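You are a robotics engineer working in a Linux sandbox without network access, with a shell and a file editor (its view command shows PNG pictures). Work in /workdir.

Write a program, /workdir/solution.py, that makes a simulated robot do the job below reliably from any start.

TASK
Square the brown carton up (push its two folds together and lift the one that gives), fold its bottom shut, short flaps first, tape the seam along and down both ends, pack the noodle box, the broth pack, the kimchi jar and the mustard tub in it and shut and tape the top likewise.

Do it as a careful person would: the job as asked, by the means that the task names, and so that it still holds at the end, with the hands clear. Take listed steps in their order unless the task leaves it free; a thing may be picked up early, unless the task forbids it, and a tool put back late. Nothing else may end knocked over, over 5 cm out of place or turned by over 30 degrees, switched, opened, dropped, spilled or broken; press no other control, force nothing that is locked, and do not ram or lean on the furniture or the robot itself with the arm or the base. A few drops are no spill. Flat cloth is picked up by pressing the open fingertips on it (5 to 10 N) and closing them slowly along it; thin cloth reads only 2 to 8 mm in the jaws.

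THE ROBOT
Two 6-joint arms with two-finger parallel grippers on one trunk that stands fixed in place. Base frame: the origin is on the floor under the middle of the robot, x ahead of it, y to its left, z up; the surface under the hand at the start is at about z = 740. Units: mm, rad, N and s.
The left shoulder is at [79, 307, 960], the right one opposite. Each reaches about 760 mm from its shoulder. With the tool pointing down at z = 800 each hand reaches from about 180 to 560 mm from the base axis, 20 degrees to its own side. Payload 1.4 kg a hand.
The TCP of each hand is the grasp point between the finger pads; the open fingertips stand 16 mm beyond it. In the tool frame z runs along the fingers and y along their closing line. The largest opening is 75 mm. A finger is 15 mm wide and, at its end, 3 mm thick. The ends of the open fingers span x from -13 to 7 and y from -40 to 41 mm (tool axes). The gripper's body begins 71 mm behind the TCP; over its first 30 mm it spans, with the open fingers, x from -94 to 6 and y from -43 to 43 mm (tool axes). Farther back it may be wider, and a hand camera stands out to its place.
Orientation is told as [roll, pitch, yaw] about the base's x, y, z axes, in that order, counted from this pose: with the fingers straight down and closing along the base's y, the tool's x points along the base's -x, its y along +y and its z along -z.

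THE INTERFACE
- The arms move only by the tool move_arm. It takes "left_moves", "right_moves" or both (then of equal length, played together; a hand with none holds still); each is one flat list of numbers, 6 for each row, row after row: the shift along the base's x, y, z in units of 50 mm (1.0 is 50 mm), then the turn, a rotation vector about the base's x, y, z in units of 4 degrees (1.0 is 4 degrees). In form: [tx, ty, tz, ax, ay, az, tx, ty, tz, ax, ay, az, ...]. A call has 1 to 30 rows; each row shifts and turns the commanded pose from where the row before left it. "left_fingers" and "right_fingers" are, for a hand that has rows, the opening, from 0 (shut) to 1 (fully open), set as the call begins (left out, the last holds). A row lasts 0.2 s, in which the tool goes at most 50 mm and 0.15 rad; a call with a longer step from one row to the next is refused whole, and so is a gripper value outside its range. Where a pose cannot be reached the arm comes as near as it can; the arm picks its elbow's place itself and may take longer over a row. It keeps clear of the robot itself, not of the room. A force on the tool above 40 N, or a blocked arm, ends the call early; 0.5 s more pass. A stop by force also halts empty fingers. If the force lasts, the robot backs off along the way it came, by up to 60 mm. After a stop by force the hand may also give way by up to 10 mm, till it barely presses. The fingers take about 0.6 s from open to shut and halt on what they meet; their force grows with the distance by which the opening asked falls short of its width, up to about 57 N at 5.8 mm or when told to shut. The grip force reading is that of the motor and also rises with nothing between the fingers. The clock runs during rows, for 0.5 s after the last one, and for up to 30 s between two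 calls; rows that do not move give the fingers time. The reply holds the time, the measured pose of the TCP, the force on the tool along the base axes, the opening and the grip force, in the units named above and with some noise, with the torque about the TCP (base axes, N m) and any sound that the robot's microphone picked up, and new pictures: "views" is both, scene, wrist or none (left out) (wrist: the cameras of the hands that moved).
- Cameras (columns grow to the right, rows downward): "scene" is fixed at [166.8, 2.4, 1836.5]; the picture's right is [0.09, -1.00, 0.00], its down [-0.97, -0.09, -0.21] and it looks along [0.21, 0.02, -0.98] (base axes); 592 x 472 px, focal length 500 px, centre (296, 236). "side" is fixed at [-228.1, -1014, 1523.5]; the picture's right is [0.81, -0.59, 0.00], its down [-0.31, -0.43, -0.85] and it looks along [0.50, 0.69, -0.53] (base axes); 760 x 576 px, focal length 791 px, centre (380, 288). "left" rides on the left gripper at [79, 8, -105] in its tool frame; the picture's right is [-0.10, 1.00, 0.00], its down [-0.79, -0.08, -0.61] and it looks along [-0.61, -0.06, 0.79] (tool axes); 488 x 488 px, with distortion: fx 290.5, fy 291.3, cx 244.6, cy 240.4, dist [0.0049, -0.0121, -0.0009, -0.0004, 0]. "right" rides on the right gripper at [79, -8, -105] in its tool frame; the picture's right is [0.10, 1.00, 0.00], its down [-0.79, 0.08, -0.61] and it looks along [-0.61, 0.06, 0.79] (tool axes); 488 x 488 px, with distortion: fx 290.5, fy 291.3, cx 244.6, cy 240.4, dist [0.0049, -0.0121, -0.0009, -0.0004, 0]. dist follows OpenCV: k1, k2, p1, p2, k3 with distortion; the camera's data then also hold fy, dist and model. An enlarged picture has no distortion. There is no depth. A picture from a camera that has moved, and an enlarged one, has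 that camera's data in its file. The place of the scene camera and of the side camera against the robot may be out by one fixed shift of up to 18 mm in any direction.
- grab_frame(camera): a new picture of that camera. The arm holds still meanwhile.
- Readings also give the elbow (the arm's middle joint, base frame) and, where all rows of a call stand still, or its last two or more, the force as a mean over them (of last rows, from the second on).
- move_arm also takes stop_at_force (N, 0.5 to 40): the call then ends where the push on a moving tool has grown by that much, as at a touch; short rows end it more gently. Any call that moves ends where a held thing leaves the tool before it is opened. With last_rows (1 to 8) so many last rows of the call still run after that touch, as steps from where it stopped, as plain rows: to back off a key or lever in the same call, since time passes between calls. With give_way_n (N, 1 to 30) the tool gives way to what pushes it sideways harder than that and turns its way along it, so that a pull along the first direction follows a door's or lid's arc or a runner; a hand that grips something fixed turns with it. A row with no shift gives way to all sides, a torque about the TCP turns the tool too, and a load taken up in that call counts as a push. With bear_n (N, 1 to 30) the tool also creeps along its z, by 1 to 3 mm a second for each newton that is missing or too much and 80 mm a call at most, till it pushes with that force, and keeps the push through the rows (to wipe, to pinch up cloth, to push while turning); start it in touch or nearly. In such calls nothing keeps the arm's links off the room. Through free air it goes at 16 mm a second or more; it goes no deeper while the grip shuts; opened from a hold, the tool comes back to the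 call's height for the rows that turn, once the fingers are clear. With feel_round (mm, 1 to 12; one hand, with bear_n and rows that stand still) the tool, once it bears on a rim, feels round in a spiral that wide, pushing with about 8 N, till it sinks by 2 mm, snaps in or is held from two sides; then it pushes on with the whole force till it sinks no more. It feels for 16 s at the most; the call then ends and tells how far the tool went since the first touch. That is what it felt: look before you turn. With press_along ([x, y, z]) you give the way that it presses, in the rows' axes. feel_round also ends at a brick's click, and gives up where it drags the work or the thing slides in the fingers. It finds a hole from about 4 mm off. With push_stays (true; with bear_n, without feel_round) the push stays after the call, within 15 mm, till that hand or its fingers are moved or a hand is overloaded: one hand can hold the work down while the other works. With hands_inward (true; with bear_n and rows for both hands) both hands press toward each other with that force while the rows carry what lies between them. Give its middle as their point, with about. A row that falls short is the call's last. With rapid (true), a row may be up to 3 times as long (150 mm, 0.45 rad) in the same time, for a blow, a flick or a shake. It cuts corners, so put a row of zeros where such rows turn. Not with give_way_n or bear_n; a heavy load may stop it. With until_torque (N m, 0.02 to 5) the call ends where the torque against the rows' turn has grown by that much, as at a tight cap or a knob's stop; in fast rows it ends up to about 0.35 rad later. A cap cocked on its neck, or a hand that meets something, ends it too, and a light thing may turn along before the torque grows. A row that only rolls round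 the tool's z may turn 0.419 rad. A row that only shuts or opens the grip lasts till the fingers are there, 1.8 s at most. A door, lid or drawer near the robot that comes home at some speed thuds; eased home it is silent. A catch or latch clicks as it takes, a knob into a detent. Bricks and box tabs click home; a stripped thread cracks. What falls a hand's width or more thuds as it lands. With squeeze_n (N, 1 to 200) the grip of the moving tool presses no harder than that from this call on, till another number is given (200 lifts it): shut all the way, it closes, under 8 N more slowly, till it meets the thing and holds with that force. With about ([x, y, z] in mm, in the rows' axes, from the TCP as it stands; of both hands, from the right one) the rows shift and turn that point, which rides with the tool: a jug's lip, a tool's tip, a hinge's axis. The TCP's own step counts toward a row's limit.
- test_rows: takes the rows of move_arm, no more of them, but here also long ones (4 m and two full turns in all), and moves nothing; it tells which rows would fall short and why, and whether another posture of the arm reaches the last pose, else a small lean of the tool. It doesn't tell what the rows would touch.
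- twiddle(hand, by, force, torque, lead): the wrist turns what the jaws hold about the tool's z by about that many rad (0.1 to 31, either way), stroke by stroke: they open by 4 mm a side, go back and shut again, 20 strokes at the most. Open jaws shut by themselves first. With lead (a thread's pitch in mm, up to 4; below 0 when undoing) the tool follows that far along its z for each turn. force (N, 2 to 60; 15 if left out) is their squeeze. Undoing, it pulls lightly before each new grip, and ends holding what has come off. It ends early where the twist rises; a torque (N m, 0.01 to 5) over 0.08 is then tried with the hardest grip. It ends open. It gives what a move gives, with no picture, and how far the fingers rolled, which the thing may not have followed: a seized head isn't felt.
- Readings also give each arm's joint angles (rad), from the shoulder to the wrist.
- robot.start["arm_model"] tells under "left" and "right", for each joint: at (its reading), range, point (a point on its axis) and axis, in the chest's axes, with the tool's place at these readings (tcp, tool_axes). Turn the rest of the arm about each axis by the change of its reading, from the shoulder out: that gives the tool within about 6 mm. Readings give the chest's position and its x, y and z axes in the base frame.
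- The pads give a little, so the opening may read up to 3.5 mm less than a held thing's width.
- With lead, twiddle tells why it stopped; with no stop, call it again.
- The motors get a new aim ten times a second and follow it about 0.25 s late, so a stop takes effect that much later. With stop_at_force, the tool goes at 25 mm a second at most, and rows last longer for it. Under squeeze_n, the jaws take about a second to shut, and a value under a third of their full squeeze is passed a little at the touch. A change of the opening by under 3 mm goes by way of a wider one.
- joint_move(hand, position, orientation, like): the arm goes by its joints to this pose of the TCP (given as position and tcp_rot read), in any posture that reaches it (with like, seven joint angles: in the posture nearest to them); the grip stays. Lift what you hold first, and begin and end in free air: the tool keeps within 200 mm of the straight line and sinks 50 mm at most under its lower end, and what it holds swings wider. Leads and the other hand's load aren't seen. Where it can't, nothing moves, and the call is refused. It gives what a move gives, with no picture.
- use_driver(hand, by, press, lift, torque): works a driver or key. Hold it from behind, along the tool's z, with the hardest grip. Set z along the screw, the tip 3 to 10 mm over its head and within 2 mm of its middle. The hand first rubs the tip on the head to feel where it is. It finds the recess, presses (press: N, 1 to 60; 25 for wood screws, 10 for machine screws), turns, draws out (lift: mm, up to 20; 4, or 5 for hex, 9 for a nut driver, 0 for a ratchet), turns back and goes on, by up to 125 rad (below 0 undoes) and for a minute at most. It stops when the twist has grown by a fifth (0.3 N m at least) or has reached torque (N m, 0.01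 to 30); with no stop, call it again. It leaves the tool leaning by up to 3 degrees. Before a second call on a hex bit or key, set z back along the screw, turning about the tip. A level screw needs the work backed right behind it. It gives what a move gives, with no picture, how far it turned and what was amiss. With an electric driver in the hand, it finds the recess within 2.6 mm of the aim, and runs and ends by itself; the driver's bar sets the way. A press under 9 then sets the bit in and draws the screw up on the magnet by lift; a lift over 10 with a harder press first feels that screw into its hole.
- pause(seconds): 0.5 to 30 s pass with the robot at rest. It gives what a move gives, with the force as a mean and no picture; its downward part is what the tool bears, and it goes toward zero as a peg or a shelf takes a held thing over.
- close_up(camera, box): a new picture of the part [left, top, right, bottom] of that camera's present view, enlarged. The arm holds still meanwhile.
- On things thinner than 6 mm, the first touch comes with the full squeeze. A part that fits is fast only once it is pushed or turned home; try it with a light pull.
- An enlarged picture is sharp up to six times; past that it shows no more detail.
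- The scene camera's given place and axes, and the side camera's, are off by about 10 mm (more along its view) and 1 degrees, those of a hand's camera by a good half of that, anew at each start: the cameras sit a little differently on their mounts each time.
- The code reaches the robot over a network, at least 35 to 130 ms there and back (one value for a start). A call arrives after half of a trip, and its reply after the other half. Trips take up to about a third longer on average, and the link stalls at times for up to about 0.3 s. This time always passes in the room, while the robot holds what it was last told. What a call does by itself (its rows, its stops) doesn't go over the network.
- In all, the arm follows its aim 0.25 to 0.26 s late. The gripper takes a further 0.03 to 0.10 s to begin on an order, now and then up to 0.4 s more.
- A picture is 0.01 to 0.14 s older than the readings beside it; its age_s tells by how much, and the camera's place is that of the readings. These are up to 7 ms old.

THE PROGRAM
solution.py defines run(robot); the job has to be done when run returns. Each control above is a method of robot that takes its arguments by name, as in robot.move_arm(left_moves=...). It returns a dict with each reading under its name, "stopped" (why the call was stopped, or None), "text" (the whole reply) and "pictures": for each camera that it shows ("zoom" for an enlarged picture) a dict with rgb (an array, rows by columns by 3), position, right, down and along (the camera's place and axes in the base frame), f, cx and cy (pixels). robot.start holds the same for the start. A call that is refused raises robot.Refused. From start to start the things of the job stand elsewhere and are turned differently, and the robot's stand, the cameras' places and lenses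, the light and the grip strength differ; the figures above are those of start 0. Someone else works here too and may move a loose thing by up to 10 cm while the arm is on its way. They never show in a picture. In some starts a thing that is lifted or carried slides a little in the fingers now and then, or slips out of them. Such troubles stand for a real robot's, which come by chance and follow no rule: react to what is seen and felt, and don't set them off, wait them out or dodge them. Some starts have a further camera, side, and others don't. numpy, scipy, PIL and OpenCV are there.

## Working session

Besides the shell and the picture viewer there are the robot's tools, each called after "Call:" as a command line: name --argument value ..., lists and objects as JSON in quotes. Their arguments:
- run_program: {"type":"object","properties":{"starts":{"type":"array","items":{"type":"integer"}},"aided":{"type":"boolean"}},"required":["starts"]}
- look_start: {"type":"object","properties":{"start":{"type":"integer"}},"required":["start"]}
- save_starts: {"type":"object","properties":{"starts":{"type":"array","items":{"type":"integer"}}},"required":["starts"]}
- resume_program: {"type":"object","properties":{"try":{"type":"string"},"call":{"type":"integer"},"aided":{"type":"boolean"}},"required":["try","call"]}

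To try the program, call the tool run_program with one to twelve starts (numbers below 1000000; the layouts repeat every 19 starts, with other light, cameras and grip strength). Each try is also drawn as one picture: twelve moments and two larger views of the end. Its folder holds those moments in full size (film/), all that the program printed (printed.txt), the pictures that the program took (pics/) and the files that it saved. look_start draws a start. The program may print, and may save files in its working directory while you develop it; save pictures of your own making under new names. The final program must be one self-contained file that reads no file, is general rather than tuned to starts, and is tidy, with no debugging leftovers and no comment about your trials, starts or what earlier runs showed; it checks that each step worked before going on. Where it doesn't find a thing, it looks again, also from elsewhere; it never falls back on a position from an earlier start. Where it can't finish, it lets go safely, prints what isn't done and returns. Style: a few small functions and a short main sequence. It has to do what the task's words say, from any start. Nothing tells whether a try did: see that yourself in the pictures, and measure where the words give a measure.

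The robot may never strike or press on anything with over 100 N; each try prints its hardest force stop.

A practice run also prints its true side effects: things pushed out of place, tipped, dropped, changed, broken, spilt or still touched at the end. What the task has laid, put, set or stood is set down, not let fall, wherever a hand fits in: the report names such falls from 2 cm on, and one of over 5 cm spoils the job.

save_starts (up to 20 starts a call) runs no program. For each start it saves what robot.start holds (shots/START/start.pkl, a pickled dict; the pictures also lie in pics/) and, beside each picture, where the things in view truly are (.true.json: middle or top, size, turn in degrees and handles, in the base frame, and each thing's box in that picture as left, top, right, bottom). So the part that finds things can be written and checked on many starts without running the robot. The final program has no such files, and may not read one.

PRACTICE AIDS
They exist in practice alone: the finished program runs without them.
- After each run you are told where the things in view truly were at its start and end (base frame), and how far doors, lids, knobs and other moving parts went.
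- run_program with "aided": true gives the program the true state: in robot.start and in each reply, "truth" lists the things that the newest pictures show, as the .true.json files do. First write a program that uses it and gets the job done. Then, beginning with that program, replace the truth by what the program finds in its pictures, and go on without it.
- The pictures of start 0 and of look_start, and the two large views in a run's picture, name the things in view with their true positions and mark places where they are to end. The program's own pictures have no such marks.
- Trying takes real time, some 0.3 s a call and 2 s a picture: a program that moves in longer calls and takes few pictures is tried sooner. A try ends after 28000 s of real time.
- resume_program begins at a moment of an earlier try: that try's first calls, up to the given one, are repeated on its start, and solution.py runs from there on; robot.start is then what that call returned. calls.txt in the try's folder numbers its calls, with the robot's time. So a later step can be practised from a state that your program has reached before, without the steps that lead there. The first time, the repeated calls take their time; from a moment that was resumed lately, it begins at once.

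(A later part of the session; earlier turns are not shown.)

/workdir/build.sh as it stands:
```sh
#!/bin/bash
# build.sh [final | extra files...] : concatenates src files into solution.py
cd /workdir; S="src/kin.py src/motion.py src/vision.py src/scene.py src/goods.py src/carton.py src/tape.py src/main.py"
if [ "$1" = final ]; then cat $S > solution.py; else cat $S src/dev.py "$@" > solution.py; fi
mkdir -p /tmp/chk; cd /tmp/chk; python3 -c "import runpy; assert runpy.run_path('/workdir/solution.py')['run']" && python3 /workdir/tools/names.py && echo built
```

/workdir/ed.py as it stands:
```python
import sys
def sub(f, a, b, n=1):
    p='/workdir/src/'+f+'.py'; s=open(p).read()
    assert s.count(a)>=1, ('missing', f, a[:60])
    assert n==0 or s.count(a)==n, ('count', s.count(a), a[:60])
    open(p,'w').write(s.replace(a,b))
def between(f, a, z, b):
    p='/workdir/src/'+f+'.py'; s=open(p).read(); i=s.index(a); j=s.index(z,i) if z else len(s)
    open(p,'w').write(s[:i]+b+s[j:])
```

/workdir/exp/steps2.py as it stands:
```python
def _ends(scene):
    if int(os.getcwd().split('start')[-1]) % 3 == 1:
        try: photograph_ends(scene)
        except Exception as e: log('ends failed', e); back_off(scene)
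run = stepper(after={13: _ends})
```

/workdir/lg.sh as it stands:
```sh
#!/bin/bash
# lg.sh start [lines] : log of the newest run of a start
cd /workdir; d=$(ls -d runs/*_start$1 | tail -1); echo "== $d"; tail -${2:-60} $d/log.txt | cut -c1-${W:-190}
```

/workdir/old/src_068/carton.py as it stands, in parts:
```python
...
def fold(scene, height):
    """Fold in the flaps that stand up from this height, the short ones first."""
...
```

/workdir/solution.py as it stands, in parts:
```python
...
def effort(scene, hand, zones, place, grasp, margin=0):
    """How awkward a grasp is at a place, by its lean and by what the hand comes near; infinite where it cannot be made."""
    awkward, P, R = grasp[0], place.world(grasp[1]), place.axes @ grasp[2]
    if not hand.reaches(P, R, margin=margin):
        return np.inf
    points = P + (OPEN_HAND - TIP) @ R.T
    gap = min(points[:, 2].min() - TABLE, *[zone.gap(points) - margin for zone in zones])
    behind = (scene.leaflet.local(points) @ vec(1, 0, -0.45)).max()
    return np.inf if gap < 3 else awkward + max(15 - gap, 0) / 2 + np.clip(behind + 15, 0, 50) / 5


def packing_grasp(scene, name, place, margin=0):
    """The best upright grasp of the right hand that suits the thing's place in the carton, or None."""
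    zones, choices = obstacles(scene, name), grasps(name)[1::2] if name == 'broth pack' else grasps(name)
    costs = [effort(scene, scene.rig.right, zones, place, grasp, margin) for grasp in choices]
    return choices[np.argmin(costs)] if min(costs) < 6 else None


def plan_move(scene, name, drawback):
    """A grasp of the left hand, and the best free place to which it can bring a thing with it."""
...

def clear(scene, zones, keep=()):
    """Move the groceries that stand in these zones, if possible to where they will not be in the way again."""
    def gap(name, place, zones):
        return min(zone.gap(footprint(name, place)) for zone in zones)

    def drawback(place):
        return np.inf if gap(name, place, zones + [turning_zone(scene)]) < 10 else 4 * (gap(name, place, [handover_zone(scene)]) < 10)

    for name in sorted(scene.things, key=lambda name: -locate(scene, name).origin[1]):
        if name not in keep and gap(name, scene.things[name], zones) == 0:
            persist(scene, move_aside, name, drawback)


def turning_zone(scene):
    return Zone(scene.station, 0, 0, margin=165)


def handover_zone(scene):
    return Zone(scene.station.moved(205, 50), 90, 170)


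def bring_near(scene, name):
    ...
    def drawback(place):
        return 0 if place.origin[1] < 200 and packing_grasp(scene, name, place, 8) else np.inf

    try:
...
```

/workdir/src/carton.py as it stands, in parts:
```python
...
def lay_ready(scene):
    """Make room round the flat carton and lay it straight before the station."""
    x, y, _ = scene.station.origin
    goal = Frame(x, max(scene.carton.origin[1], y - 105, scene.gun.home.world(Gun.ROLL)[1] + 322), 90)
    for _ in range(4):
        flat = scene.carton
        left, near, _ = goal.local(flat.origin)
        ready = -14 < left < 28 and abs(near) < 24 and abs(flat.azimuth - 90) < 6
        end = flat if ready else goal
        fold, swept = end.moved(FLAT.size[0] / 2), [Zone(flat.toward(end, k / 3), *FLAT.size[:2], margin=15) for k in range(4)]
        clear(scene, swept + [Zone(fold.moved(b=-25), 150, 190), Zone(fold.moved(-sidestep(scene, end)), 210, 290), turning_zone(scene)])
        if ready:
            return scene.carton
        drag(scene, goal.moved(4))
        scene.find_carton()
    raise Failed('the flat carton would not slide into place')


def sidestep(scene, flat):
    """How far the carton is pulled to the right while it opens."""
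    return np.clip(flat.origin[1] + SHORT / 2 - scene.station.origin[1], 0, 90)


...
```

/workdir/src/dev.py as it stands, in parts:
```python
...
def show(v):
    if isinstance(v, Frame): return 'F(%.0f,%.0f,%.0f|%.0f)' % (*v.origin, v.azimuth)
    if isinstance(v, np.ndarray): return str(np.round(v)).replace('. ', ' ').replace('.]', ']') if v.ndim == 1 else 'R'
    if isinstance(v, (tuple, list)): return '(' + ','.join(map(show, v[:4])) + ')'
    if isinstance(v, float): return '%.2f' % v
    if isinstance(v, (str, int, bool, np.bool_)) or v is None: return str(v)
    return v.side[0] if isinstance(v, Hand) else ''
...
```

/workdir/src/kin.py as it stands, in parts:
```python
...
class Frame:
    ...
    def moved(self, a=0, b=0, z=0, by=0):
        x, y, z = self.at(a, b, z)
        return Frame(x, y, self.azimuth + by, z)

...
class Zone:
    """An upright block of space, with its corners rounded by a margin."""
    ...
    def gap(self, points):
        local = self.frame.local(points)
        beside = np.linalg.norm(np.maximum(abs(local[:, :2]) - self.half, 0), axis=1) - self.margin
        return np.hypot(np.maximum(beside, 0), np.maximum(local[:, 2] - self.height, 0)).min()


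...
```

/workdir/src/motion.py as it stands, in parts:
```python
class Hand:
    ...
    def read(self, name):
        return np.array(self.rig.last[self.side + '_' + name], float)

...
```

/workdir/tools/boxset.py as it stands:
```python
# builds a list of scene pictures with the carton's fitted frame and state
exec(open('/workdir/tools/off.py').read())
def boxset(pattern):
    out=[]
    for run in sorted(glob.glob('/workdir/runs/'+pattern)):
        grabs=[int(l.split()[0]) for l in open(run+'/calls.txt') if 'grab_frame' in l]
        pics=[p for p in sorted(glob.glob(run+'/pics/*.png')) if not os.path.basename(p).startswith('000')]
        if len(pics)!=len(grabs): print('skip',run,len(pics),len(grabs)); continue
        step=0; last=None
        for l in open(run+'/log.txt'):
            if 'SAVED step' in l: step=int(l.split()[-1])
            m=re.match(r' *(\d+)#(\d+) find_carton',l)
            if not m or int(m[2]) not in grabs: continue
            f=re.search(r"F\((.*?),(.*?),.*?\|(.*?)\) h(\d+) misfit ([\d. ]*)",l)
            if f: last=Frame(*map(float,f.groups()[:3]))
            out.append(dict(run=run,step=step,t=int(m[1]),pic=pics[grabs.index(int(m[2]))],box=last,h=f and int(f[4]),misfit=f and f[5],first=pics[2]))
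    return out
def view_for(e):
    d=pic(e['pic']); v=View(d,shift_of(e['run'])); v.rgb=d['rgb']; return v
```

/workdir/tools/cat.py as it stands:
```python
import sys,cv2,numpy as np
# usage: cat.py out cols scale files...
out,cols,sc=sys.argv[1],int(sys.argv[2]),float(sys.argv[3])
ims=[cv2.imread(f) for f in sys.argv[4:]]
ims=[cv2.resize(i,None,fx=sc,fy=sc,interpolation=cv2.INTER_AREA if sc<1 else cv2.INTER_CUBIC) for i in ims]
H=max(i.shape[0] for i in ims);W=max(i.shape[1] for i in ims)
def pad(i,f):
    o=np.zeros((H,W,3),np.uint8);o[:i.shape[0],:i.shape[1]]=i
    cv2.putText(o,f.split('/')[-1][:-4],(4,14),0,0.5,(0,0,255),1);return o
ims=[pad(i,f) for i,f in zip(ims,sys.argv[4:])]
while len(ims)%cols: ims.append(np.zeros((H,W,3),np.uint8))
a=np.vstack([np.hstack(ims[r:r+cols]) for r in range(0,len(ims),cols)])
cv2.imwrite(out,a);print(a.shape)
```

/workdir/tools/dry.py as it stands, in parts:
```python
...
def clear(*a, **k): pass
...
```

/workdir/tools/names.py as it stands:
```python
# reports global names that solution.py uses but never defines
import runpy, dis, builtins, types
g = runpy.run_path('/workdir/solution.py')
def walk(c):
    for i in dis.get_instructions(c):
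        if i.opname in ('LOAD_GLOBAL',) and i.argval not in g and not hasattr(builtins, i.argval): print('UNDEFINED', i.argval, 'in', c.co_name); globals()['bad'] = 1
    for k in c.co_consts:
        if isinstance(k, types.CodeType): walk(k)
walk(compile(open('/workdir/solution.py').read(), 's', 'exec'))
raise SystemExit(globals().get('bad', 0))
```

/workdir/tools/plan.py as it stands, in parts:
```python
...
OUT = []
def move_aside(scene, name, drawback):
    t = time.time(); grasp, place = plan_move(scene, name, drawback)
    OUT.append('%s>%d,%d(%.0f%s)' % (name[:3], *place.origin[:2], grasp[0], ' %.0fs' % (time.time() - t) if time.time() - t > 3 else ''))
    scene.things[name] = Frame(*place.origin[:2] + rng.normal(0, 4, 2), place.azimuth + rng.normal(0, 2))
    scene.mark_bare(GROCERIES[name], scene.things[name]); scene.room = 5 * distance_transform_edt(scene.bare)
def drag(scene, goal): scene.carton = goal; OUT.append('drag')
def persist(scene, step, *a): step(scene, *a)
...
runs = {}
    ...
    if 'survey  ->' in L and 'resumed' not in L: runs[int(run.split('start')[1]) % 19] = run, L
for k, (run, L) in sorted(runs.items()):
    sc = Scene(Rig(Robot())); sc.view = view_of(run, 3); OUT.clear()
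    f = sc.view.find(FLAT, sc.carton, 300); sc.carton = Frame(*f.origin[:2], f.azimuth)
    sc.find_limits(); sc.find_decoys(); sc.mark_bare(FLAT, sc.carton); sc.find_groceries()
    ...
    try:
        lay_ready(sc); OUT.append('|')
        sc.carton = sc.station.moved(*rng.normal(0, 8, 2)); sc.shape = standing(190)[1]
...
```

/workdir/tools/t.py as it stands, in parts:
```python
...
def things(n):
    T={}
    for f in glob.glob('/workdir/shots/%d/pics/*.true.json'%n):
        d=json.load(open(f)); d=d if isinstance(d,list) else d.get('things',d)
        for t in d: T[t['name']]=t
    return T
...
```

```bash
cd /workdir && cat src/tape.py; cat src/dev.py
```

```text
# ---------------------------------------------------------------- taping

class Gun:
    """The tape gun. Its frame starts in the handle, with its length toward the roller."""

    ROLL, ROLLER, WEIGHT_AT, HALF_WIDTH, RADIUS = vec(130, 26, 0), vec(234, -35, 29), vec(118, 10, 29), 23, 10
    CARRY = vec(25, 0, 27), DOWN
    WORK = vec(50, 0, 27), aim(vec(0.4, 0, -1), X)

    def __init__(self, scene):
        self.scene, self.hand, self.grip, self.strip = scene, scene.rig.right, None, None
        self.place = self.home = self.search(Frame(scene.edge.at(150)[0], scene.carton.origin[1] - 300))
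        self.hand.go(*self.hand.rise(960))

    def search(self, near):
        found = self.scene.search(self.hand, GUN, [near.moved(a, b) for b in (0, -120, 120) for a in (0, 120)])
        check(found, 'the tape gun is not in sight')
        return found

    def sight(self, grip, above):
        """Look at the gun from above a grip; gives how far it lies from where it was thought to lie."""
        hand, place = self.hand, self.place
        hand.go(*hand.route(place.world(grip[0]) + above * Z, place.axes @ grip[1], TABLE + 27 + above, TCP), jaws=OPENING)
        seen = self.scene.close_view(hand).find(GUN, place, 130, 20, 3) or self.search(place)
        self.place = Frame(*seen.origin[:2], seen.azimuth, np.clip(seen.origin[2], TABLE - 2, TABLE + 8))
        return seen.distance(place)

    def seize(self, grip):
        """Close in on the handle by the hand's camera and grip it."""
        hand = self.hand
        check([self.sight(grip, above) for above in (75, 75, 40)][-1] < 15, 'the tape gun is not where it was')
        if self.grip is None and self.place.distance(self.home) > 35:
            self.home = self.place
        hand.go(self.lying(self.place, grip, 0), jaws=50, speed=80)
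        hand.grip(0, rows=5, squeeze_n=200)
        check(17 < hand.width < 27, 'the fingers missed the tape gun')
        self.grip, self.strip = grip, None
        hand.holds, hand.weight, hand.centre = 'tape gun', 3.8, grip[1].T @ (self.WEIGHT_AT - grip[0])

    def lying(self, place, grip, lift):
        P = place.world(grip[0]) + lift * Z
        return self.hand.pose(P, self.hand.leaned(P, place.axes @ grip[1], TCP), point=TCP)

    def release(self):
        """Set the gun down at its place."""
        hand, place = self.hand, self.place
        hand.go(self.lying(place, self.grip, 12), speed=120)
        hand.weight = 0
        hand.go(self.lying(place, self.grip, -1), speed=40)
        hand.grip(60)
        hand.holds = None
        hand.go(self.lying(place, self.grip, 100))

    def lay(self, goal):
        """Shift and turn the gun on the table."""
        self.seize(self.CARRY)
        start, self.place = self.place, Frame(*goal.origin[:2], goal.azimuth, self.place.origin[2])
        rolls = [place.moved(*self.ROLL) for place in (start, self.place)]
        self.hand.go(*[self.lying(rolls[0].toward(rolls[1], k / 5).moved(*-self.ROLL), self.CARRY, 14) for k in range(6)], speed=120)
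        self.release()

    def ready_place(self):
        """Where the gun must lie for the wrist to grip it the other way round, as taping needs."""
        x, y, _ = self.home.world(self.ROLL) - SHOULDER['right']
        y = min(y + 30, self.scene.station.origin[1] - SHOULDER['right'][1] - 260)
        x = min(x, np.sqrt(480 ** 2 - y ** 2))
        return Frame(*SHOULDER['right'][:2] + (x, y), azimuth_of((x, y)) + 66).moved(*-self.ROLL)

    def take(self):
        """Pick the gun up for taping."""
        ready = self.ready_place()
        if self.place.distance(ready) < 40:
            self.sight(self.WORK, 75)
        if self.place.distance(ready) > 40 or not -8 < self.place.azimuth - ready.azimuth < 25:
            self.lay(ready)
        self.seize(self.WORK)
        self.hand.go(self.lying(self.place, self.WORK, 60), self.lying(self.place, self.WORK, 150), speed=150)

    def put_down(self):
        """Take the gun away from the strip that it was laying, if any, and lay it in its place."""
        if self.strip:
            self.hand.go(self.strip.waiting())
            self.hand.go(*self.hand.swing(self.lying(self.place, self.grip, 150)))
        self.release()
        self.hand.go(*self.hand.rise(930))


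class Strip:
    """One strip of tape, laid by feel. Places are the roller's: along the seam, across it and above the flaps' hinges."""

    END, TOP, DEPTH = OUTER_LONG / 2 + Gun.RADIUS, CARD + Gun.RADIUS, -54

    def __init__(self, gun, seam):
        self.hand, self.seam, self.tilt, self.drift = gun.hand, seam, 25, ZERO
        self.roller = Gun.WORK[1].T @ (Gun.ROLLER - Gun.WORK[0])

    def where(self):
        return self.seam.local(self.hand.where(self.roller))

    def axes(self, tilt):
        """The tool's axes with the gun standing on the seam, its handle leaning ahead by a tilt."""
        self.tilt, along = tilt, self.seam.along
        length, side = -cos(tilt) * Z - sin(tilt) * along, sin(tilt) * Z - cos(tilt) * along
        return np.column_stack([length, side, np.cross(length, side)]) @ Gun.WORK[1]

    def aim(self, place, tilt, push=ZERO):
        return self.hand.pose(self.seam.world(place), self.axes(tilt), self.seam.axes @ push, self.roller)

    def waiting(self):
        return self.aim(vec(-60, 190, 1030 - self.seam.origin[2]), 25)

    def go(self, *steps, speed=70):
        self.hand.go(*[self.aim(vec(*place), tilt) for *place, tilt in steps], speed=speed)

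    def feel(self, place, tilt, push, tries=6):
        return self.seam.local(self.hand.bear(self.seam.world(place), self.axes(tilt), self.seam.axes @ push, self.roller, tries))

    def gauge(self, inward, level):
        """Ease off a face of the carton that lies at a known level, and correct the roller's place in the hand by it."""
        self.hand.go(self.aim(self.where() - self.drift, self.tilt, 2 * inward), speed=60)
        error = np.clip((self.where() - level) @ inward, -22, 22) * inward
        self.roller = self.roller - self.hand.axes.T @ self.seam.axes @ error

    def roll(self, steps, inward, force=6.5):
        """Roll through places on a face of the carton, pressing on it."""
        def level(v):
            return v - (v @ inward) * inward

        start = self.where()
        self.drift = level(self.drift)
        for *place, tilt in steps:
            place = self.where() + level(place - self.where())
            self.hand.go(self.aim(place - self.drift, tilt, force * inward), speed=60)
            self.drift = np.clip(self.drift + level(self.where() - place) / 2, -15, 15)
            check(abs((self.where() - start) @ inward) < 30, 'the tape gun ran off the carton')

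    def line_up(self):
        """Find the seam: touch the top beside it, and then the long wall twice with the end of the roller."""
        self.go((-72, 42, 75, 18), (-72, 42, 42, 18), speed=180)
        self.feel(vec(-72, 42, 28), 18, -6 * Z)
        self.gauge(-Z, self.TOP * Z)
        self.go((-72, 42, 35, 18), (-72, 132, 35, 20), speed=180)
        touches = []
        for along in (-72, 55):
            self.go((along, 132, -18, 20), speed=200)
            touches.append(self.feel(vec(along, 118, -18), 20, -2.5 * Y, 4))
            self.go((*touches[-1] + 20 * Y, 20))
        wall = Frame(*self.seam.world(np.mean(touches, 0))[:2], self.seam.azimuth + azimuth_of(touches[1] - touches[0]), self.seam.origin[2])
        self.seam = wall.moved(wall.local(self.seam.origin)[0], -Gun.HALF_WIDTH - OUTER_SHORT / 2)

    def rips(self):
        """The tape is heard to rip off the roll once for each two centimetres that stick."""
        heard = self.hand.rig.listen()
        check('snap' not in heard, 'the tape tore')
        return heard.count('rip')

    def stick(self, heights, tilt, inward, force):
        """Roll over an end wall till enough tape has stuck, if need be again a little to either side."""
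        rips = 0
        for sidestep in (9, -18, 0):
            self.roll([(0, 0, z, tilt) for z in heights], inward, force)
            rips += self.rips()
            if rips >= 2:
                return
            here, self.seam = self.where() - self.drift - 8 * inward, self.seam.moved(b=sidestep)
            self.go((*here, tilt), (*here[:2], heights[0] - self.drift[2], tilt))
        raise Failed('the tape did not stick to an end wall')

    def up_first_end(self):
        self.go((-165, 125, -18, 12), (-165, 0, self.DEPTH, 10), speed=180)
        self.feel(vec(-140, 0, self.DEPTH), 10, 2.5 * X)
        self.stick([self.DEPTH, *np.linspace(self.DEPTH + 2, -9, 5)], 10, X, 6.5)
        self.gauge(X, -self.END * X)

    def onto_top(self):
        self.go((-130, 0, -5, 10), (-128, 0, 26, 14), (-99, 0, 26, 18), (-99, 0, 15, 18))
        self.drift = ZERO
        self.along_top(-99, -99)
        self.along_top(-86, -72)

    def along_top(self, first, last):
        places = np.linspace(first, last, 2 + (last - first) // 15)
        self.roll([(along, 0, 0, np.interp(along, (-30, 55), (18, 43))) for along in places], -Z)

    def down_last_end(self):
        self.gauge(-Z, self.TOP * Z)
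        self.go((103, 0, 26, 47), (143, 0, 26, 50), (143, 0, -16, 50))
        self.drift = np.clip(self.where() - (143, 0, -16), -10, 10)
        self.feel(vec(126, 0, -16) - self.drift, 50, -1.5 * X, 5)
        self.roll([(0, 0, -14, 50)], -X, 3.5)
        self.stick(np.linspace(-13, self.DEPTH, 5), 50, -X, 6)

    def cut(self):
        """Tip the gun onto its blade till the tape is heard to snap."""
        for tilt in (44, 36, 28, 20):
            if 'snap' not in self.hand.rig.heard:
                self.roll([(0, 0, self.DEPTH, tilt)], -X, 4)

    def withdraw(self):
        """Take the gun off whichever face it is on, and up."""
        place = self.where()
        off = place + 18 * unit(np.r_[place[:2] * (abs(place[:2]) > (100, 80)), 1])
        self.go((*off, self.tilt), (*off[:2], max(off[2], 30), self.tilt), (*place[:2], max(off[2], 70), min(self.tilt, 35)), speed=100)


def hold_both_flaps(hand, seam):
    """Press both long flaps shut, one with each finger."""
    R = aim(slant(-seam.along, 42), seam.along)
    hand.go(*hand.swing(hand.pose(seam.at(20, 0, 110), R)), jaws=OPENING)
    hand.go(*[hand.pose(seam.at(20, 0, z), R, -push * Z) for z, push in ((55, 0), (25, 5), (12, 10))], speed=60)
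    hand.go(hand.pose(seam.at(20), R, -22 * Z), jaws=41, speed=25)
    check(abs(seam.local(hand.where())[2]) < 12, 'the long flaps would not shut')


def change_hold(hand, seam):
    """Take the hand off the seam and out of the gun's way; gives the aims that then hold the carton behind the gun."""
    R, P = aim(slant(-seam.along, 42), seam.along), seam.at(-35, -36)
    ways = (turn(Z, azimuth) @ X for azimuth in range(-95, -40, 5))
    Q = next((Q for Q in (aim(slant(way, 46), -way) for way in ways) if hand.reaches(P, Q)), R)
    hand.go(hand.pose(seam.at(20), R), hand.pose(seam.at(20, 0, 35), R), hand.pose(seam.at(0, -90, 40), Q), speed=120)
    return [hand.pose(P + 25 * Z, Q), hand.pose(P + 2 * Z, Q), hand.pose(P, Q, 3 * seam.along - 23 * Z)]


def lay_strip(rig, strip):
    """Up one end, along the top and down the other end, while the left hand holds the carton."""
    hold_both_flaps(rig.left, strip.seam)
    strip.line_up()
    rig.listen()
    strip.up_first_end()
    strip.onto_top()
    check(strip.rips() >= 1, 'the tape did not stick to the flaps')
    hold = change_hold(rig.left, strip.seam)
    strip.along_top(-57, 55)
    rig.left.go(*hold, speed=60)
    strip.along_top(68, 97)
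    check(strip.rips() >= 6, 'the tape did not stick along the seam')
    strip.down_last_end()
    strip.cut()


def tape(scene, height, squeeze):
    """Turn the carton so that the gun's handle will pass the left arm, and tape its seam."""
    turn_to(scene, height, azimuth_of(SHOULDER['left'] - scene.station.origin) + 17, squeeze)
    rig, gun, shut = scene.rig, scene.gun, standing(height + CARD)
    scene.state = shut + folded(height, 49, 49)
    gun.take()
    gun.strip = strip = Strip(gun, scene.carton.moved(z=height))
    rig.right.go(*rig.right.swing(strip.waiting()), speed=150)
    try:
        lay_strip(rig, strip)
    finally:
        strip.withdraw()
        rig.left.relax()
        rig.left.go(*rig.left.rise(TABLE + height + 75), speed=100)
        rig.park(rig.left)
    check('snap' in rig.listen(), 'the tape was not cut')
    gun.put_down()
    scene.find_carton(shut)
    check(scene.is_shut(), 'the flaps did not stay shut')


def put_gun_back(scene):
    gun = scene.gun
    gun.lay(gun.home)
    gun.sight(gun.CARRY, 75)
    scene.rig.park()
    check(gun.place.distance(gun.home) < 25 and abs(gun.place.azimuth - gun.home.azimuth) < 15, 'the tape gun is not back in its place')


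# ---- development helpers
import json, pickle, traceback, functools
np.set_printoptions(precision=1, suppress=True, linewidth=200)
_LOG = open('log.txt', 'a')
_RIG = []
def log(*a):
    print(*a, file=_LOG, flush=True)
def show(v):
    if isinstance(v, Frame): return 'F(%.0f,%.0f,%.0f|%.0f)' % (*v.origin, v.azimuth)
    if isinstance(v, np.ndarray): return str(np.round(v)).replace('. ', ' ').replace('.]', ']') if v.ndim == 1 else 'R'
    if isinstance(v, (tuple, list)): return '(' + ','.join(map(show, v[:4])) + ')'
    if isinstance(v, float): return '%.2f' % v
    if isinstance(v, (str, int, bool, np.bool_)) or v is None: return str(v)
    return v.side[0] if isinstance(v, Hand) else ''
def now(): return '%3.0f#%d' % (_RIG[0].last['t'], _RIG[0].robot.n) if _RIG else ''
def traced(owner, name, extra=None):
    f = owner[name] if isinstance(owner, dict) else getattr(owner, name)
    def g(*a, **k):
        head = name + ' ' + ' '.join(filter(None, map(show, a)))
        try: r = f(*a, **k)
        except Exception as e:
            log(now(), head, 'FAILED', type(e).__name__, str(e)[:150]); raise
        log(now(), head, '->', show(r), extra(*a) if extra else '')
        return r
    if isinstance(owner, dict): owner[name] = g
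    else: setattr(owner, name, g)
TRUTH = {}
class Counting:
    def __init__(self, robot, n=0):
        self.robot, self.n, self.start, self.Refused = robot, n, robot.start, robot.Refused
        self.note(robot.start)
    def note(self, r):
        self.seen = {t['name'].replace('brown carton ', ''): t for t in r.get('truth', [])}
        TRUTH.update(self.seen)
    def __getattr__(self, name):
        def call(**k):
            self.n += 1
            r = self.latest = getattr(self.robot, name)(**k); self.note(r)
            return r
        return call
_MOVES = open('moves.txt', 'a')
_BOX = [None]; _STRIP = []
def boxtruth():
    T = _RIG[0].robot.seen
    for a, b in (('front wall', 'back wall'), ('left wall', 'right wall')):
        if a in T and b in T:
            c = (vec(*T[a]['centre']) + T[b]['centre']) / 2; d = vec(*T[b]['centre']) - T[a]['centre']
            v = np.r_[c, (azimuth_of(d) + (90 if a[0] == 'f' else 0)) % 180]
            break
    else:
        t = T.get('inside top') or T.get('brown carton')
        if not t: return ''
        v = np.r_[t['centre'], t['yaw'] % 180]
    s = 'BOX' + show(v) + ' ' + ' '.join(x for x in angles().split('TRUE')[0].split() if not x.endswith('=90'))
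    if s == _BOX[0]: return ''
    _BOX[0] = s
    return s
def true_roller():
    T = _RIG[0].robot.seen; g = T.get('red tape gun'); hand = _RIG[0].right
    if not g or 'front wall' not in T or 'back wall' not in T or not g.get('handles'): return ''
    c = (vec(*T['front wall']['centre']) + T['back wall']['centre']) / 2; d = vec(*T['back wall']['centre']) - T['front wall']['centre']
    box = Frame(*c[:2], azimuth_of(d) + 90, c[2] + 56).facing(_STRIP[0].seam.azimuth)
    H = vec(*g['handles'][0]); G = hand.axes @ Gun.WORK[1].T
    G = Rotation.from_rotvec(np.cross(unit(G @ vec(93.7, 17.6, 0)), unit(vec(*g['centre']) - H))).as_matrix() @ G
    return ' T' + show(box.local(H + G @ vec(234, -35, 0)))
_play = Rig.play
def _traced_play(rig, paths, *a, **k):
    try: return _play(rig, paths, *a, **k)
    finally:
        r = rig.last
        worst = {h: min(slack(h.side, *p) for p in path) for h, path in paths.items()}
        s = ' | '.join('%s tip%s F%s w%.0f%s' % (h.side[0], show(h.where()), show(h.read('force')), h.width, ' SLACK%.2f' % worst[h] if worst[h] < 0.01 else '') for h in paths)
        if _STRIP and rig.right.holds == 'tape gun' and rig.right in paths: s += ' ROLLER' + show(_STRIP[0].where()) + true_roller()
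        print(now(), traceback.extract_stack()[-3].name, s, str(r['stopped'] or '').replace('the force on the tool changed by as much as was asked', 'TOUCH')[:45 if 'asked' in str(r['stopped']) else 130], *[l for l in r['text'].split('\n') if 'heard' in l or 'reach' in l], boxtruth(), file=_MOVES, flush=True)
Rig.play = _traced_play
def angles():
    T = _RIG[0].robot.seen; s = []
    for n in ('right wall', 'left wall'):
        if n in T: s.append('%s=%.0f' % (n[0] + 'W', T[n]['now']))
    for e in ('bottom', 'top'):
        s += ['%s=%.0f' % (n[0] + e[0].upper(), T[k]['now']) for n in ('left', 'right', 'front', 'back') for k in ['%s %s flap' % (n, e)] if k in T and abs(T[k]['now']) > 3]
    if 'front wall' in T and 'back wall' in T: s.append('TRUE' + show((vec(*T['front wall']['centre']) + T['back wall']['centre']) / 2))
    return ' '.join(s)
_N = [0]
def keep(tag, view, shapes=()):
    im = cv2.resize(view.rgb[..., ::-1], None, fx=1.5, fy=1.5)
    for shape, f in shapes:
        if f:
            for u in view.project(view.outline([f.world(p) for p in shape.parts])[0]): cv2.circle(im, (int((u[0] + .5) * 1.5), int((u[1] + .5) * 1.5)), 1, (255, 0, 255), -1)
    _N[0] += 1
    cv2.imwrite('s%02d_%s.jpg' % (_N[0], tag), im)
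_view = View.__init__
_PICS = []
def _view_init(self, picture, shift=ZERO):
    _view(self, picture, shift)
    self.rgb = picture['rgb'] if picture.get('dist') is None else cv2.undistort(picture['rgb'], self.lens, np.array(picture['dist'], float))
    self.number = _RIG[0].robot.n
View.__init__ = _view_init
_find = View.find
def _view_find(self, shape, *a, **k):
    f = _find(self, shape, *a, **k)
    if self.rgb.shape[0] == self.rgb.shape[1]:
        name = ([n for n, s in GROCERIES.items() if s is shape] + ['red tape gun'])[0]; t = TRUTH.get(name)
        log(now(), '  wrist', name[:8], show(f), 'true', t and (t.get('handles', [t['centre']])[0], t['yaw'], t['tilt']))
        keep(name[:3], self, [(shape, f)])
    return f
View.find = _view_find
_FITS = []
_match = Scene.match_carton
def _match_carton(scene, state):
    r = _match(scene, state); _FITS.append(r[0]); return r
Scene.match_carton = _match_carton
def _after_carton(scene, *states):
    keep('box', scene.view, [(scene.shape, scene.carton)] + [(GROCERIES[n], f) for n, f in scene.things.items()])
    s = 'h%.0f misfit %s %s' % (scene.shape.size[2], ' '.join('%.1f' % f for f in _FITS), angles()); _FITS.clear()
    return s
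import os, glob, time
class _P(pickle.Pickler):
    def persistent_id(self, o):
        if isinstance(o, type) and globals().get(o.__name__) is o and o.__module__ == __name__: return o.__name__
        if o is FLAT: return 'FLAT'
class _U(pickle.Unpickler):
    def persistent_load(self, name): return globals()[name]
def _key(r): return np.r_[r['t'], r['left_position'], r['right_position']]
def save(scene, k):
    rig = scene.rig; view, robot, last = scene.view, rig.robot, rig.last
    robot.pause(seconds=0.5); last = rig.last = robot.latest
    scene.view = rig.robot = rig.last = None
    name = '/workdir/states/%s_%d' % (os.path.basename(os.getcwd()), robot.n)
    with open(name + '.pkl', 'wb') as f: _P(f).dump((scene, k, robot.n, TRUTH))
    np.save(name + '.npy', _key(last))
    scene.view, rig.robot, rig.last = view, robot, last
    log(now(), '======== SAVED step', k)
def load(robot):
    names = sorted(glob.glob('/workdir/states/*.npy'), reverse=True)
    name = min(names, key=lambda n: round(norm((np.load(n) - _key(robot.start)) * (3, 1, 1, 1, 1, 1, 1))))
    scene, k, n, truth = _U(open(name[:-3] + 'pkl', 'rb')).load()
    TRUTH.update(truth)
    scene.rig.robot, scene.rig.last = Counting(robot, n), robot.start
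    _RIG[:] = [scene.rig]
    log('resumed', name, k, norm(np.load(name) - _key(robot.start)))
    scene.look()
    if scene.gun and scene.gun.grip: scene.gun.grip = Gun.WORK
    return scene, k
def stepper(upto=99, after={}):
    def run(robot):
        t0 = time.time()
        try:
            scene, k = load(robot) if robot.start['t'] > 1 else (Scene(Rig(robot)), 0)
            for k in range(k, min(upto, len(JOB))):
                _, driver, *step = JOB[k]
                driver(scene, *[globals().get(getattr(s, '__name__', ''), s) for s in step])
                if k in after: after[k](scene)
                save(scene, k + 1)
            log('DONE')
        except Exception:
            log(''.join(traceback.format_exc().splitlines(True)[-9:])[-600:])
            try: snap('fail')
            except Exception: pass
        log('real time %.0f' % (time.time() - t0))
    return run
def snap(tag, camera='scene'):
    keep(tag, View(_RIG[0].picture(camera)))
_rig = Rig.__init__
def _rig_init(self, robot):
    _RIG[:] = [self]; _rig(self, Counting(robot))
Rig.__init__ = _rig_init
traced(Scene, 'find_carton', _after_carton)
traced(Scene, 'place_camera', lambda s: show(s.shift))
traced(Scene, 'find_limits', lambda s: show(s.leaflet) + show(s.edge))
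traced(Hand, 'bear')
for _n in ('line_up', 'down_last_end', 'gauge'): traced(Strip, _n, lambda s, *a: show(s.seam) + ' roller' + show(s.roller - Gun.WORK[1].T @ (Gun.ROLLER - Gun.WORK[0])) + ' at' + show(s.where()))
for _n in ('seize', 'lay', 'take', 'put_down'): traced(Gun, _n, lambda s, *a: show(s.place) + ' w%.1f' % s.hand.width)
traced(globals(), 'survey', lambda s: show(s.station) + ' '.join(n[:3] + show(f) + str(TRUTH.get(n, {}).get('centre', '')) for n, f in s.things.items()))
traced(globals(), 'pick_up', lambda s, h, *a: 'w%.1f mount%s' % (h.width, show(h.mount)))
traced(globals(), 'let_go', lambda h, *a: show(h.where()))
traced(globals(), 'find_packed'); traced(globals(), 'stow', lambda s, *a: show(s.error)); traced(globals(), 'take_again'); traced(Strip, 'rips'); traced(globals(), 'bend_long_flaps'); traced(Scene, 'is_shut')
for _n in ('pry', 'plan_move', 'drag', 'square_up', 'stand_up', 'fold_short_flaps', 'fold_long_flaps', 'swivel', 'lay_down', 'pack', 'hold_both_flaps', 'tape', 'back_off'): traced(globals(), _n)
_roll = Strip.aim
def _strip_aim(s, place, tilt, push=ZERO):
    _STRIP[:] = [s]; return _roll(s, place, tilt, push)
Strip.aim = _strip_aim
def photograph_ends(scene):
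    box = scene.carton
    for hand in scene.rig.hands:
        end = box.at(hand.sign * 113, 0, scene.shape.size[2] - 30); out = hand.sign * box.along
        P = end + 150 * out + 60 * Z; R = hand.leaned(P, aim(slant(-out, 25), -out if False else out))
        hand.go(*hand.route(P, R, TABLE + 300), jaws=OPENING)
        snap('end' + hand.side[0], hand.side)
        hand.go(*hand.rise(TABLE + 300))
    scene.rig.park()
def guarded(f):
    def run(robot):
        try: f(robot)
        except Exception: log(traceback.format_exc()[-700:])
    return run
_offset = fingertip_offset
def fingertip_offset(view, poses):
    d = _offset(view, poses); tips = np.vstack([finger(-1, 0), finger(1, 0)])
    fits = [view.fit([tips], p + d, R, vec(15, 15, 0.01, 0.01, 0.01, 3), 12, 'grey', 'not grey') for p, R in poses]
    log('tips', *[show(f[0] - p) + '%.2f' % f[2] for f, (p, R) in zip(fits, poses)])
    keep('tips', view, [(Shape([p + d + tips @ R.T], 1, '', 1), Frame(0, 0, 0, 0)) for p, R in poses])
    return d
```

```bash
cd /workdir && python3 - <<'E'
exec(open('/workdir/ed.py').read())
sub('goods', "np.clip(behind + 15, 0, 50) / 5", "np.clip(behind + margin + 15, 0, 50) / 5")
sub('goods', """        return 0 if place.origin[1] < 200 and packing_grasp(scene, name, place, 8) else np.inf
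""", """        if place.origin[1] > 200 or not packing_grasp(scene, name, place):
            return np.inf
        return next((8 - margin for margin in (8, 4) if packing_grasp(scene, name, place, margin)), 10)
""")
s=open('tools/plan.py').read()
s=s.replace("for k, (run, L) in sorted(runs.items()):\n", "for k, (run, L) in sorted(runs.items()):\n    if len(sys.argv) > 2 and str(k) not in sys.argv[2:]: continue\n")
s=s.replace("        lay_ready(sc); OUT.append('|')", "        if len(sys.argv) > 2: print({n[:3]: show(f) for n, f in sc.things.items()}, show(sc.carton), show(sc.leaflet), show(sc.edge))\n        lay_ready(sc); OUT.append('|')")
open('tools/plan.py','w').write(s)
E
./build.sh exp/steps2.py; (timeout 500 python3 tools/plan.py 0 0 2 > /tmp/p1.txt 2>&1 &) ; timeout 500 python3 tools/plan.py 0 12 0; cat /tmp/p1.txt
```

```text
built
{'noo': 'F(389,67,740|-1.0)', 'bro': 'F(302,-66,740|27.8)', 'kim': 'F(456,-17,740|-0.4)', 'mus': 'F(566,-13,740|-0.3)'} F(421,-260,740|72.6) F(638,-285,740|-1.9) F(242,-271,740|-1.9)
0 070_start38 F(400,-170,740|90.0) mus>488,156(3 9s) kim>524,84(0 6s) bro>572,156(0 3s) drag FAILED there is no room for the noodle box
{'noo': 'F(427,8,740|-6.6)', 'bro': 'F(669,57,740|49.7)', 'kim': 'F(416,97,740|-0.1)', 'mus': 'F(580,64,740|-0.1)'} F(528,-251,740|90.5) F(669,-276,740|-1.0) F(303,-270,740|-1.0)
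12 070_start31 F(430,-146,740|90.0) mus>500,132(2 3s) noo>572,156(0 4s) drag | kim>356,144(0) noo>428,48(3 4s) ; bro>404,84(4 3s) ; ; mus>404,108(0) ;
{'noo': 'F(389,67,740|-1.0)', 'bro': 'F(302,-66,740|27.8)', 'kim': 'F(456,-17,740|-0.4)', 'mus': 'F(566,-13,740|-0.3)'} F(421,-260,740|72.6) F(638,-285,740|-1.9) F(242,-271,740|-1.9)
0 070_start38 F(400,-170,740|90.0) mus>488,156(3 9s) kim>524,84(0 6s) bro>572,156(0 3s) drag FAILED there is no room for the noodle box
```

```bash
cd /workdir && ls runs/070_start38 | head -30; RUN=070 ./lg.sh 38 30 | cut -c1-200 | head -40; cat pv.sh
```

```text
calls.txt
film
film.png
log.txt
moves.txt
pics
printed.txt
s01_tips.jpg
s02_red.jpg
s03_noo.jpg
s04_noo.jpg
s05_box.jpg
s06_mus.jpg
s07_mus.jpg
s08_box.jpg
s09_kim.jpg
s10_kim.jpg
s11_box.jpg
s12_bro.jpg
s13_bro.jpg
s14_box.jpg
s15_box.jpg
s16_box.jpg
s17_box.jpg
s18_box.jpg
s19_box.jpg
s20_box.jpg
s21_red.jpg
s22_red.jpg
s23_red.jpg
== runs/070_start38
730#381 listen rip -> 0 
743#386 tape 187.00 6 FAILED Failed the tape did not stick to the last end
760#394 put_down  -> None F(376,-643,746|37) w59.8
766#398 back_off  -> None 
766#399 find_carton  -> F(394,-166,740|141) h190 misfit 0.9 rW=88 lB=95 rB=98 fB=90
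771#401   wrist red tape F(372,-646,744|36) true ([376.0, -642.0, 769.0], 31.0, 0)
772#403   wrist red tape F(371,-648,744|36) true ([376.0, -642.0, 769.0], 31.0, 0)
774#405   wrist red tape F(369,-647,746|36) true ([376.0, -642.0, 769.0], 31.0, 0)
778#407 seize ([50  0 27],R) -> None F(369,-647,746|36) w21.8
780#408 take  -> None F(369,-647,746|36) w21.8
800#413 hold_both_flaps l F(394,-166,927|141) -> None 
803#416 bear r [ 281 -226  909] R [2 2 0] [172  35  66] 6 -> [ 285 -217  909] 
807#420 bear r [ 375 -302  909] R [2 2 0] [172  35  66] 6 -> [ 377 -288  908] 
811#423 bear r [ 420 -246  953] R [ 0  0 -6] [172  35  66] 6 -> [ 412 -240  951] 
812#424 gauge [-0 -0 -1] [ 0  0 14] -> None F(391,-170,927|142) roller[11  4  4] at[-59  38  13]
812#424 line_up  -> None F(391,-170,927|142) roller[11  4  4] at[-59  38  13]
812#424 listen rip -> 0 
815#426 bear r [ 499 -255  878] R [-2  2  0] [182  39  71] 6 FAILED Failed stopped in row 3 (right hand): the held thing left the tool; the commanded pose is now the measured one
827#431 tape 187.00 6 FAILED Failed stopped in row 3 (right hand): the held thing left the tool; the commanded pose is now the measured one
836#436 back_off  -> None 
836#437 find_carton  -> F(399,-166,740|141) h190 misfit 0.9 rW=88 lB=95 rB=98 fB=90
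Traceback (most recent call last):
  File "solution.py", line 1726, in run
    driver(scene, *[globals().get(getattr(s, '__name__', ''), s) for s in step])
    ~~~~~~^^^^^^^^^^^^^^^^^^^^^^^^^^^^^^^^^^^^^^^^^^^^^^^^^^^^^^^^^^^^^^^^^^^^^^
  File "solution.py", line 1530, in persist
    raise Failed('it failed %d times' % TRIES)
<run_path>.Failed: it failed 4 times

real time 1182
#!/bin/bash
# pv.sh cols scale start:glob ... : montage of saved pictures of the newest runs
cd /workdir; c=$1; s=$2; shift 2; f=""; for a in "$@"; do d=$(ls -d runs/*_start${a%%:*} | tail -1); f="$f $(ls $d/${a#*:})"; done; python3 tools/cat.py view/a.png $c $s $f
```

```bash
cd /workdir && ./pv.sh 2 0.8 38:s05_box.jpg 38:s15_box.jpg; head -30 runs/070_start38/log.txt | cut -c1-220
```

```text
(566, 1420, 3)
tips [-12  16   0]0.68 [-14  12   0]0.64
 12#6 place_camera  -> None [ 4 -6  6]
 18#8 find_limits  -> None F(638,-285,740|-2)F(242,-272,740|-2)
 22#10   wrist red tape F(404,-607,743|6) true ([403.0, -596.0, 769.0], 1.0, 0)
 23#11 survey  -> None F(400,-170,740|90)nooF(389,67,740|-1)[392.0, 62.0, 757.0] broF(303,-67,740|28)[307.0, -72.0, 772.0] kimF(456,-18,740|-0)[460.0, -22.0, 770.0] musF(566,-13,740|-0)[569.0, -18.0, 760.0]
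 24#12 ======== SAVED step 1
 24#12 plan_move noodle box -> ((0.00,[ 0  0 15],R),F(500,156,740|44)) 
 32#14   wrist noodle b F(395,60,740|1) true ([392.0, 62.0, 757.0], -1.0, 0)
 33#16   wrist noodle b F(392,59,743|1) true ([392.0, 62.0, 757.0], -1.0, 0)
 38#18 pick_up l noodle box (0.00,[ 0  0 15],R) 875 -> 742.52 w47.9 mount[ -4   3 -11]
 48#22 let_go l 40 -> None [501 159 757]
 54#26 find_carton  -> F(421,-260,740|73) h9 misfit 0.9 rW=2
 54#26 plan_move mustard tub -> ((3.00,[ 0  0 15],R),F(524,84,740|-0)) 
 72#28   wrist mustard  F(572,-26,742|-0) true ([569.0, -18.0, 760.0], 170.0, 0)
 74#30   wrist mustard  F(571,-28,741|0) true ([569.0, -18.0, 760.0], 170.0, 0)
 79#32 pick_up l mustard tub (3.00,[ 0  0 15],R) 875 -> 741.16 w44.5 mount[-3  3 -8]
 89#36 let_go l 40 -> None [525  82 755]
 95#40 find_carton  -> F(421,-260,740|73) h9 misfit 0.9 rW=2
 95#40 plan_move kimchi jar -> ((0.00,[ 0  0 41],R),F(380,84,740|-0)) 
110#42   wrist kimchi j F(462,-24,746|-1) true ([460.0, -22.0, 770.0], -100.0, 0)
111#44   wrist kimchi j F(461,-25,745|-1) true ([460.0, -22.0, 770.0], -100.0, 0)
116#46 pick_up l kimchi jar (0.00,[ 0  0 41],R) 875 -> 745.22 w52.7 mount[ -4   2 -10]
126#50 let_go l 40 -> None [381  84 785]
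132#54 find_carton  -> F(421,-260,740|73) h9 misfit 0.9 rW=2
132#54 plan_move broth pack -> ((0.00,[ 0  0 45],R),F(296,96,740|71)) 
141#56   wrist broth pa F(305,-80,741|26) true ([307.0, -72.0, 772.0], 24.0, 0)
142#58   wrist broth pa F(304,-81,740|26) true ([307.0, -72.0, 772.0], 24.0, 0)
147#60 pick_up l broth pack (0.00,[ 0  0 45],R) 875 -> 740.29 w56.1 mount[ -4   3 -10]
158#64 let_go l 40 -> None [297  94 783]
163#68 find_carton  -> F(421,-260,740|73) h9 misfit 0.9 rW=2
```

View /workdir/view/a.png

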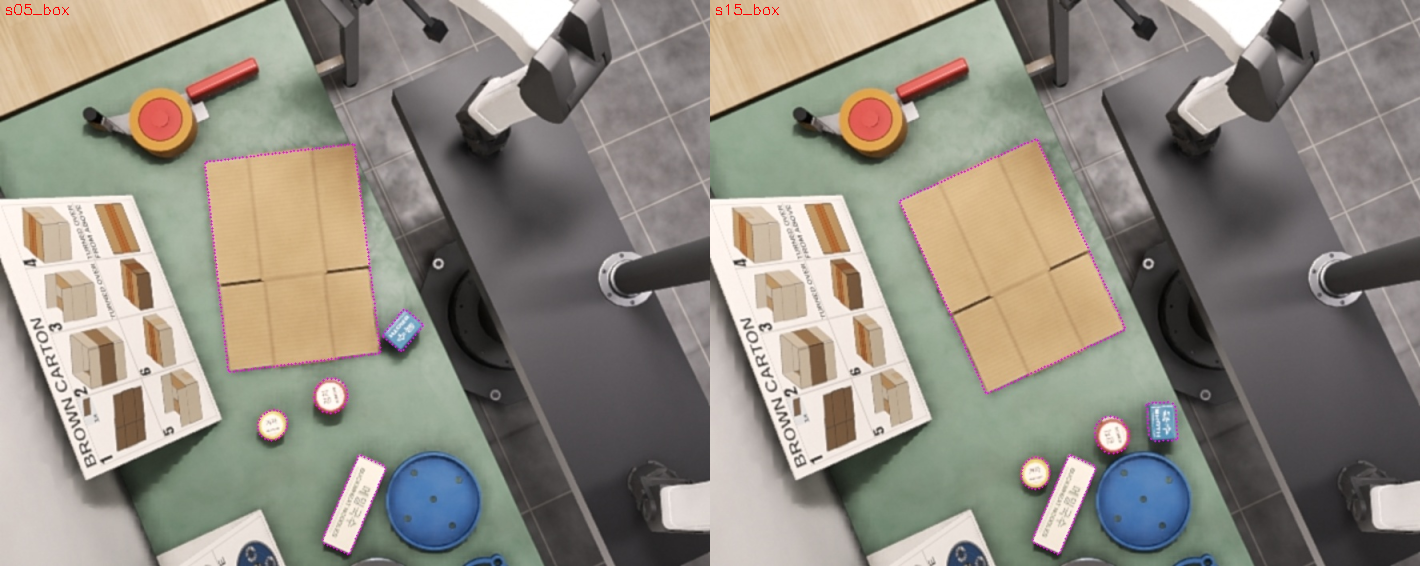

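```bash
cd /workdir && python3 - <<'E'
exec(open('/workdir/ed.py').read())
sub('goods', '''def clear(scene, zones, keep=()):
    """Move the groceries that stand in these zones, if possible to where they will not be in the way again."""''', '''def clear(scene, zones, keep=(), within=0):
    """Move the groceries that stand in or close to these zones, if possible to where they will not be in the way again."""''')
sub('goods', "gap(name, scene.things[name], zones) == 0:", "gap(name, scene.things[name], zones) <= within:")
sub('carton', """        clear(scene, swept + [Zone(fold.moved(b=-25), 150, 190), Zone(fold.moved(-sidestep(scene, end)), 210, 290), turning_zone(scene)])
""", """        opened = [Zone(fold.moved(b=-25), 150, 190), Zone(fold.moved(-sidestep(scene, end)), 210, 290), turning_zone(scene)]
        clear(scene, swept + opened, within=0 if ready else 8)
""")
E
./build.sh exp/steps2.py; (timeout 550 python3 tools/plan.py 1 0 1 2 3 4 5 6 7 8 9 > /tmp/p1.txt 2>&1 &) ; timeout 550 python3 tools/plan.py 1 10 11 12 13 14 15 16 17 18 | grep -v '^{'; sleep 20; grep -v '^{' /tmp/p1.txt
```

```text
built
10 070_start29 F(400,-170,740|90.0) noo>368,120(0) kim>512,252(0 9s) drag | noo>368,120(0) ; bro>392,48(3) ; kim>392,120(0 4s) ; mus>428,96(0 4s) ;
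11 068_start30 F(384,-181,740|90.0) noo>296,108(0) kim>452,84(0 6s) bro>476,228(0 3s) drag kim>464,96(0) | ; bro>368,96(0) ; kim>428,84(0) ; mus>380,132(0) ;
12 070_start31 F(430,-146,740|90.0) kim>356,144(0) mus>500,132(2 3s) noo>572,168(0 4s) drag | FAILED there is no room for the noodle box
13 070_start32 F(400,-170,740|90.0) bro>488,240(0) drag | noo>392,36(0) ; bro>440,72(0) ; kim>440,72(2 4s) ; mus>428,72(0 5s) ;
14 070_start33 F(400,-170,740|90.0) bro>464,264(0) drag | noo>308,108(0) ; bro>320,120(0) ; kim>440,48(0 5s) ; mus>332,168(0 6s) ;
15 070_start34 F(400,-164,740|90.0) noo>452,348(0) kim>380,192(0) drag | noo>404,60(0) ; bro>416,96(0) ; kim>380,132(0) ; mus>368,144(0) ;
16 070_start35 F(398,-171,740|90.0) mus>332,120(0 4s) kim>236,108(0) bro>500,132(0 3s) drag | noo>308,0(0 3s) ; bro>416,84(0) ; ; ;
17 068_start36 F(389,-177,740|90.0) noo>500,264(0 4s) kim>428,156(0 9s) drag | noo>296,48(0 3s) ; ; kim>428,84(0) ; mus>428,96(0) ;
18 067_start37 F(377,-186,740|90.0) kim>404,228(0 8s) bro>416,300(0 5s) drag | ; bro>356,144(0) ; kim>380,132(0) ; mus>428,96(0) ;
0 070_start38 F(400,-170,740|90.0) noo>500,156(0) mus>536,84(3 12s) kim>296,120(0 13s) bro>296,300(0 5s) drag | noo>404,36(0) ; bro>416,60(0) ; ; mus>440,84(0) ;
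1 070_start39 F(400,-161,740|90.0) mus>452,180(0) kim>464,252(0 5s) bro>452,336(0) drag | noo>320,24(0) ; bro>296,180(0) ; kim>296,180(0 4s) ; mus>392,48(0 4s) ;
2 070_start21 F(400,-170,740|90.0) noo>488,144(0) bro>260,96(0) kim>368,84(0 9s) drag | noo>284,0(0 4s) noo>284,0(5 3s) ; ; ; mus>440,84(2 4s) ;
3 069_start22 F(400,-170,740|90.0) kim>404,120(0) noo>284,120(0 4s) drag | ; bro>344,60(0) ; kim>392,120(0) ; mus>404,108(0 4s) ;
4 067_start23 F(400,-170,740|90.0) noo>404,120(0) mus>512,252(0 9s) drag | noo>392,120(0) ; bro>440,48(9) ; kim>392,120(0 5s) ; mus>392,120(0 5s) ;
5 068_start24 F(400,-154,740|90.0) bro>296,156(0) mus>512,180(0) drag | noo>356,48(0) ; ; kim>428,84(3 5s) ; mus>416,108(0 4s) ;
6 070_start25 F(400,-121,740|90.0) bro>296,180(0) drag | noo>392,72(0) ; ; kim>392,120(2 6s) ; mus>380,132(0 6s) ;
```

```bash
cd /workdir && python3 - <<'E'
exec(open('/workdir/ed.py').read())
sub('goods', '''def handover_zone(scene):
    return Zone(scene.station.moved(205, 50), 90, 170)''', '''def handover_zone(scene, margin=0):
    return Zone(scene.station.moved(205, 50), 90, 170, margin=margin)''')
sub('goods', '''    try:
        plan_move(scene, name, drawback)
    except Failed:
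        clear(scene, [handover_zone(scene)], keep=[name])
    move_aside''', '''    for margin in (0, 30, 60):
        try:
            plan_move(scene, name, drawback)
            break
        except Failed:
            clear(scene, [handover_zone(scene, margin)], keep=[name])
    move_aside''')
E
./build.sh exp/steps2.py; (timeout 550 python3 tools/plan.py 2 12 > /tmp/p1.txt 2>&1 &) ; timeout 550 python3 tools/plan.py 1 12 | grep -v '^{'; sleep 20; grep -v '^{' /tmp/p1.txt
```

```text
built
12 070_start31 F(430,-146,740|90.0) kim>356,144(0 3s) mus>500,132(2 5s) noo>572,168(0 6s) drag | kim>344,336(0 11s) mus>344,168(0 12s) noo>416,60(3 6s) ; bro>392,96(4 3s) ; kim>392,108(0 6s) ; mus>356,144(0) ;
grep: /tmp/p1.txt: binary file matches
```

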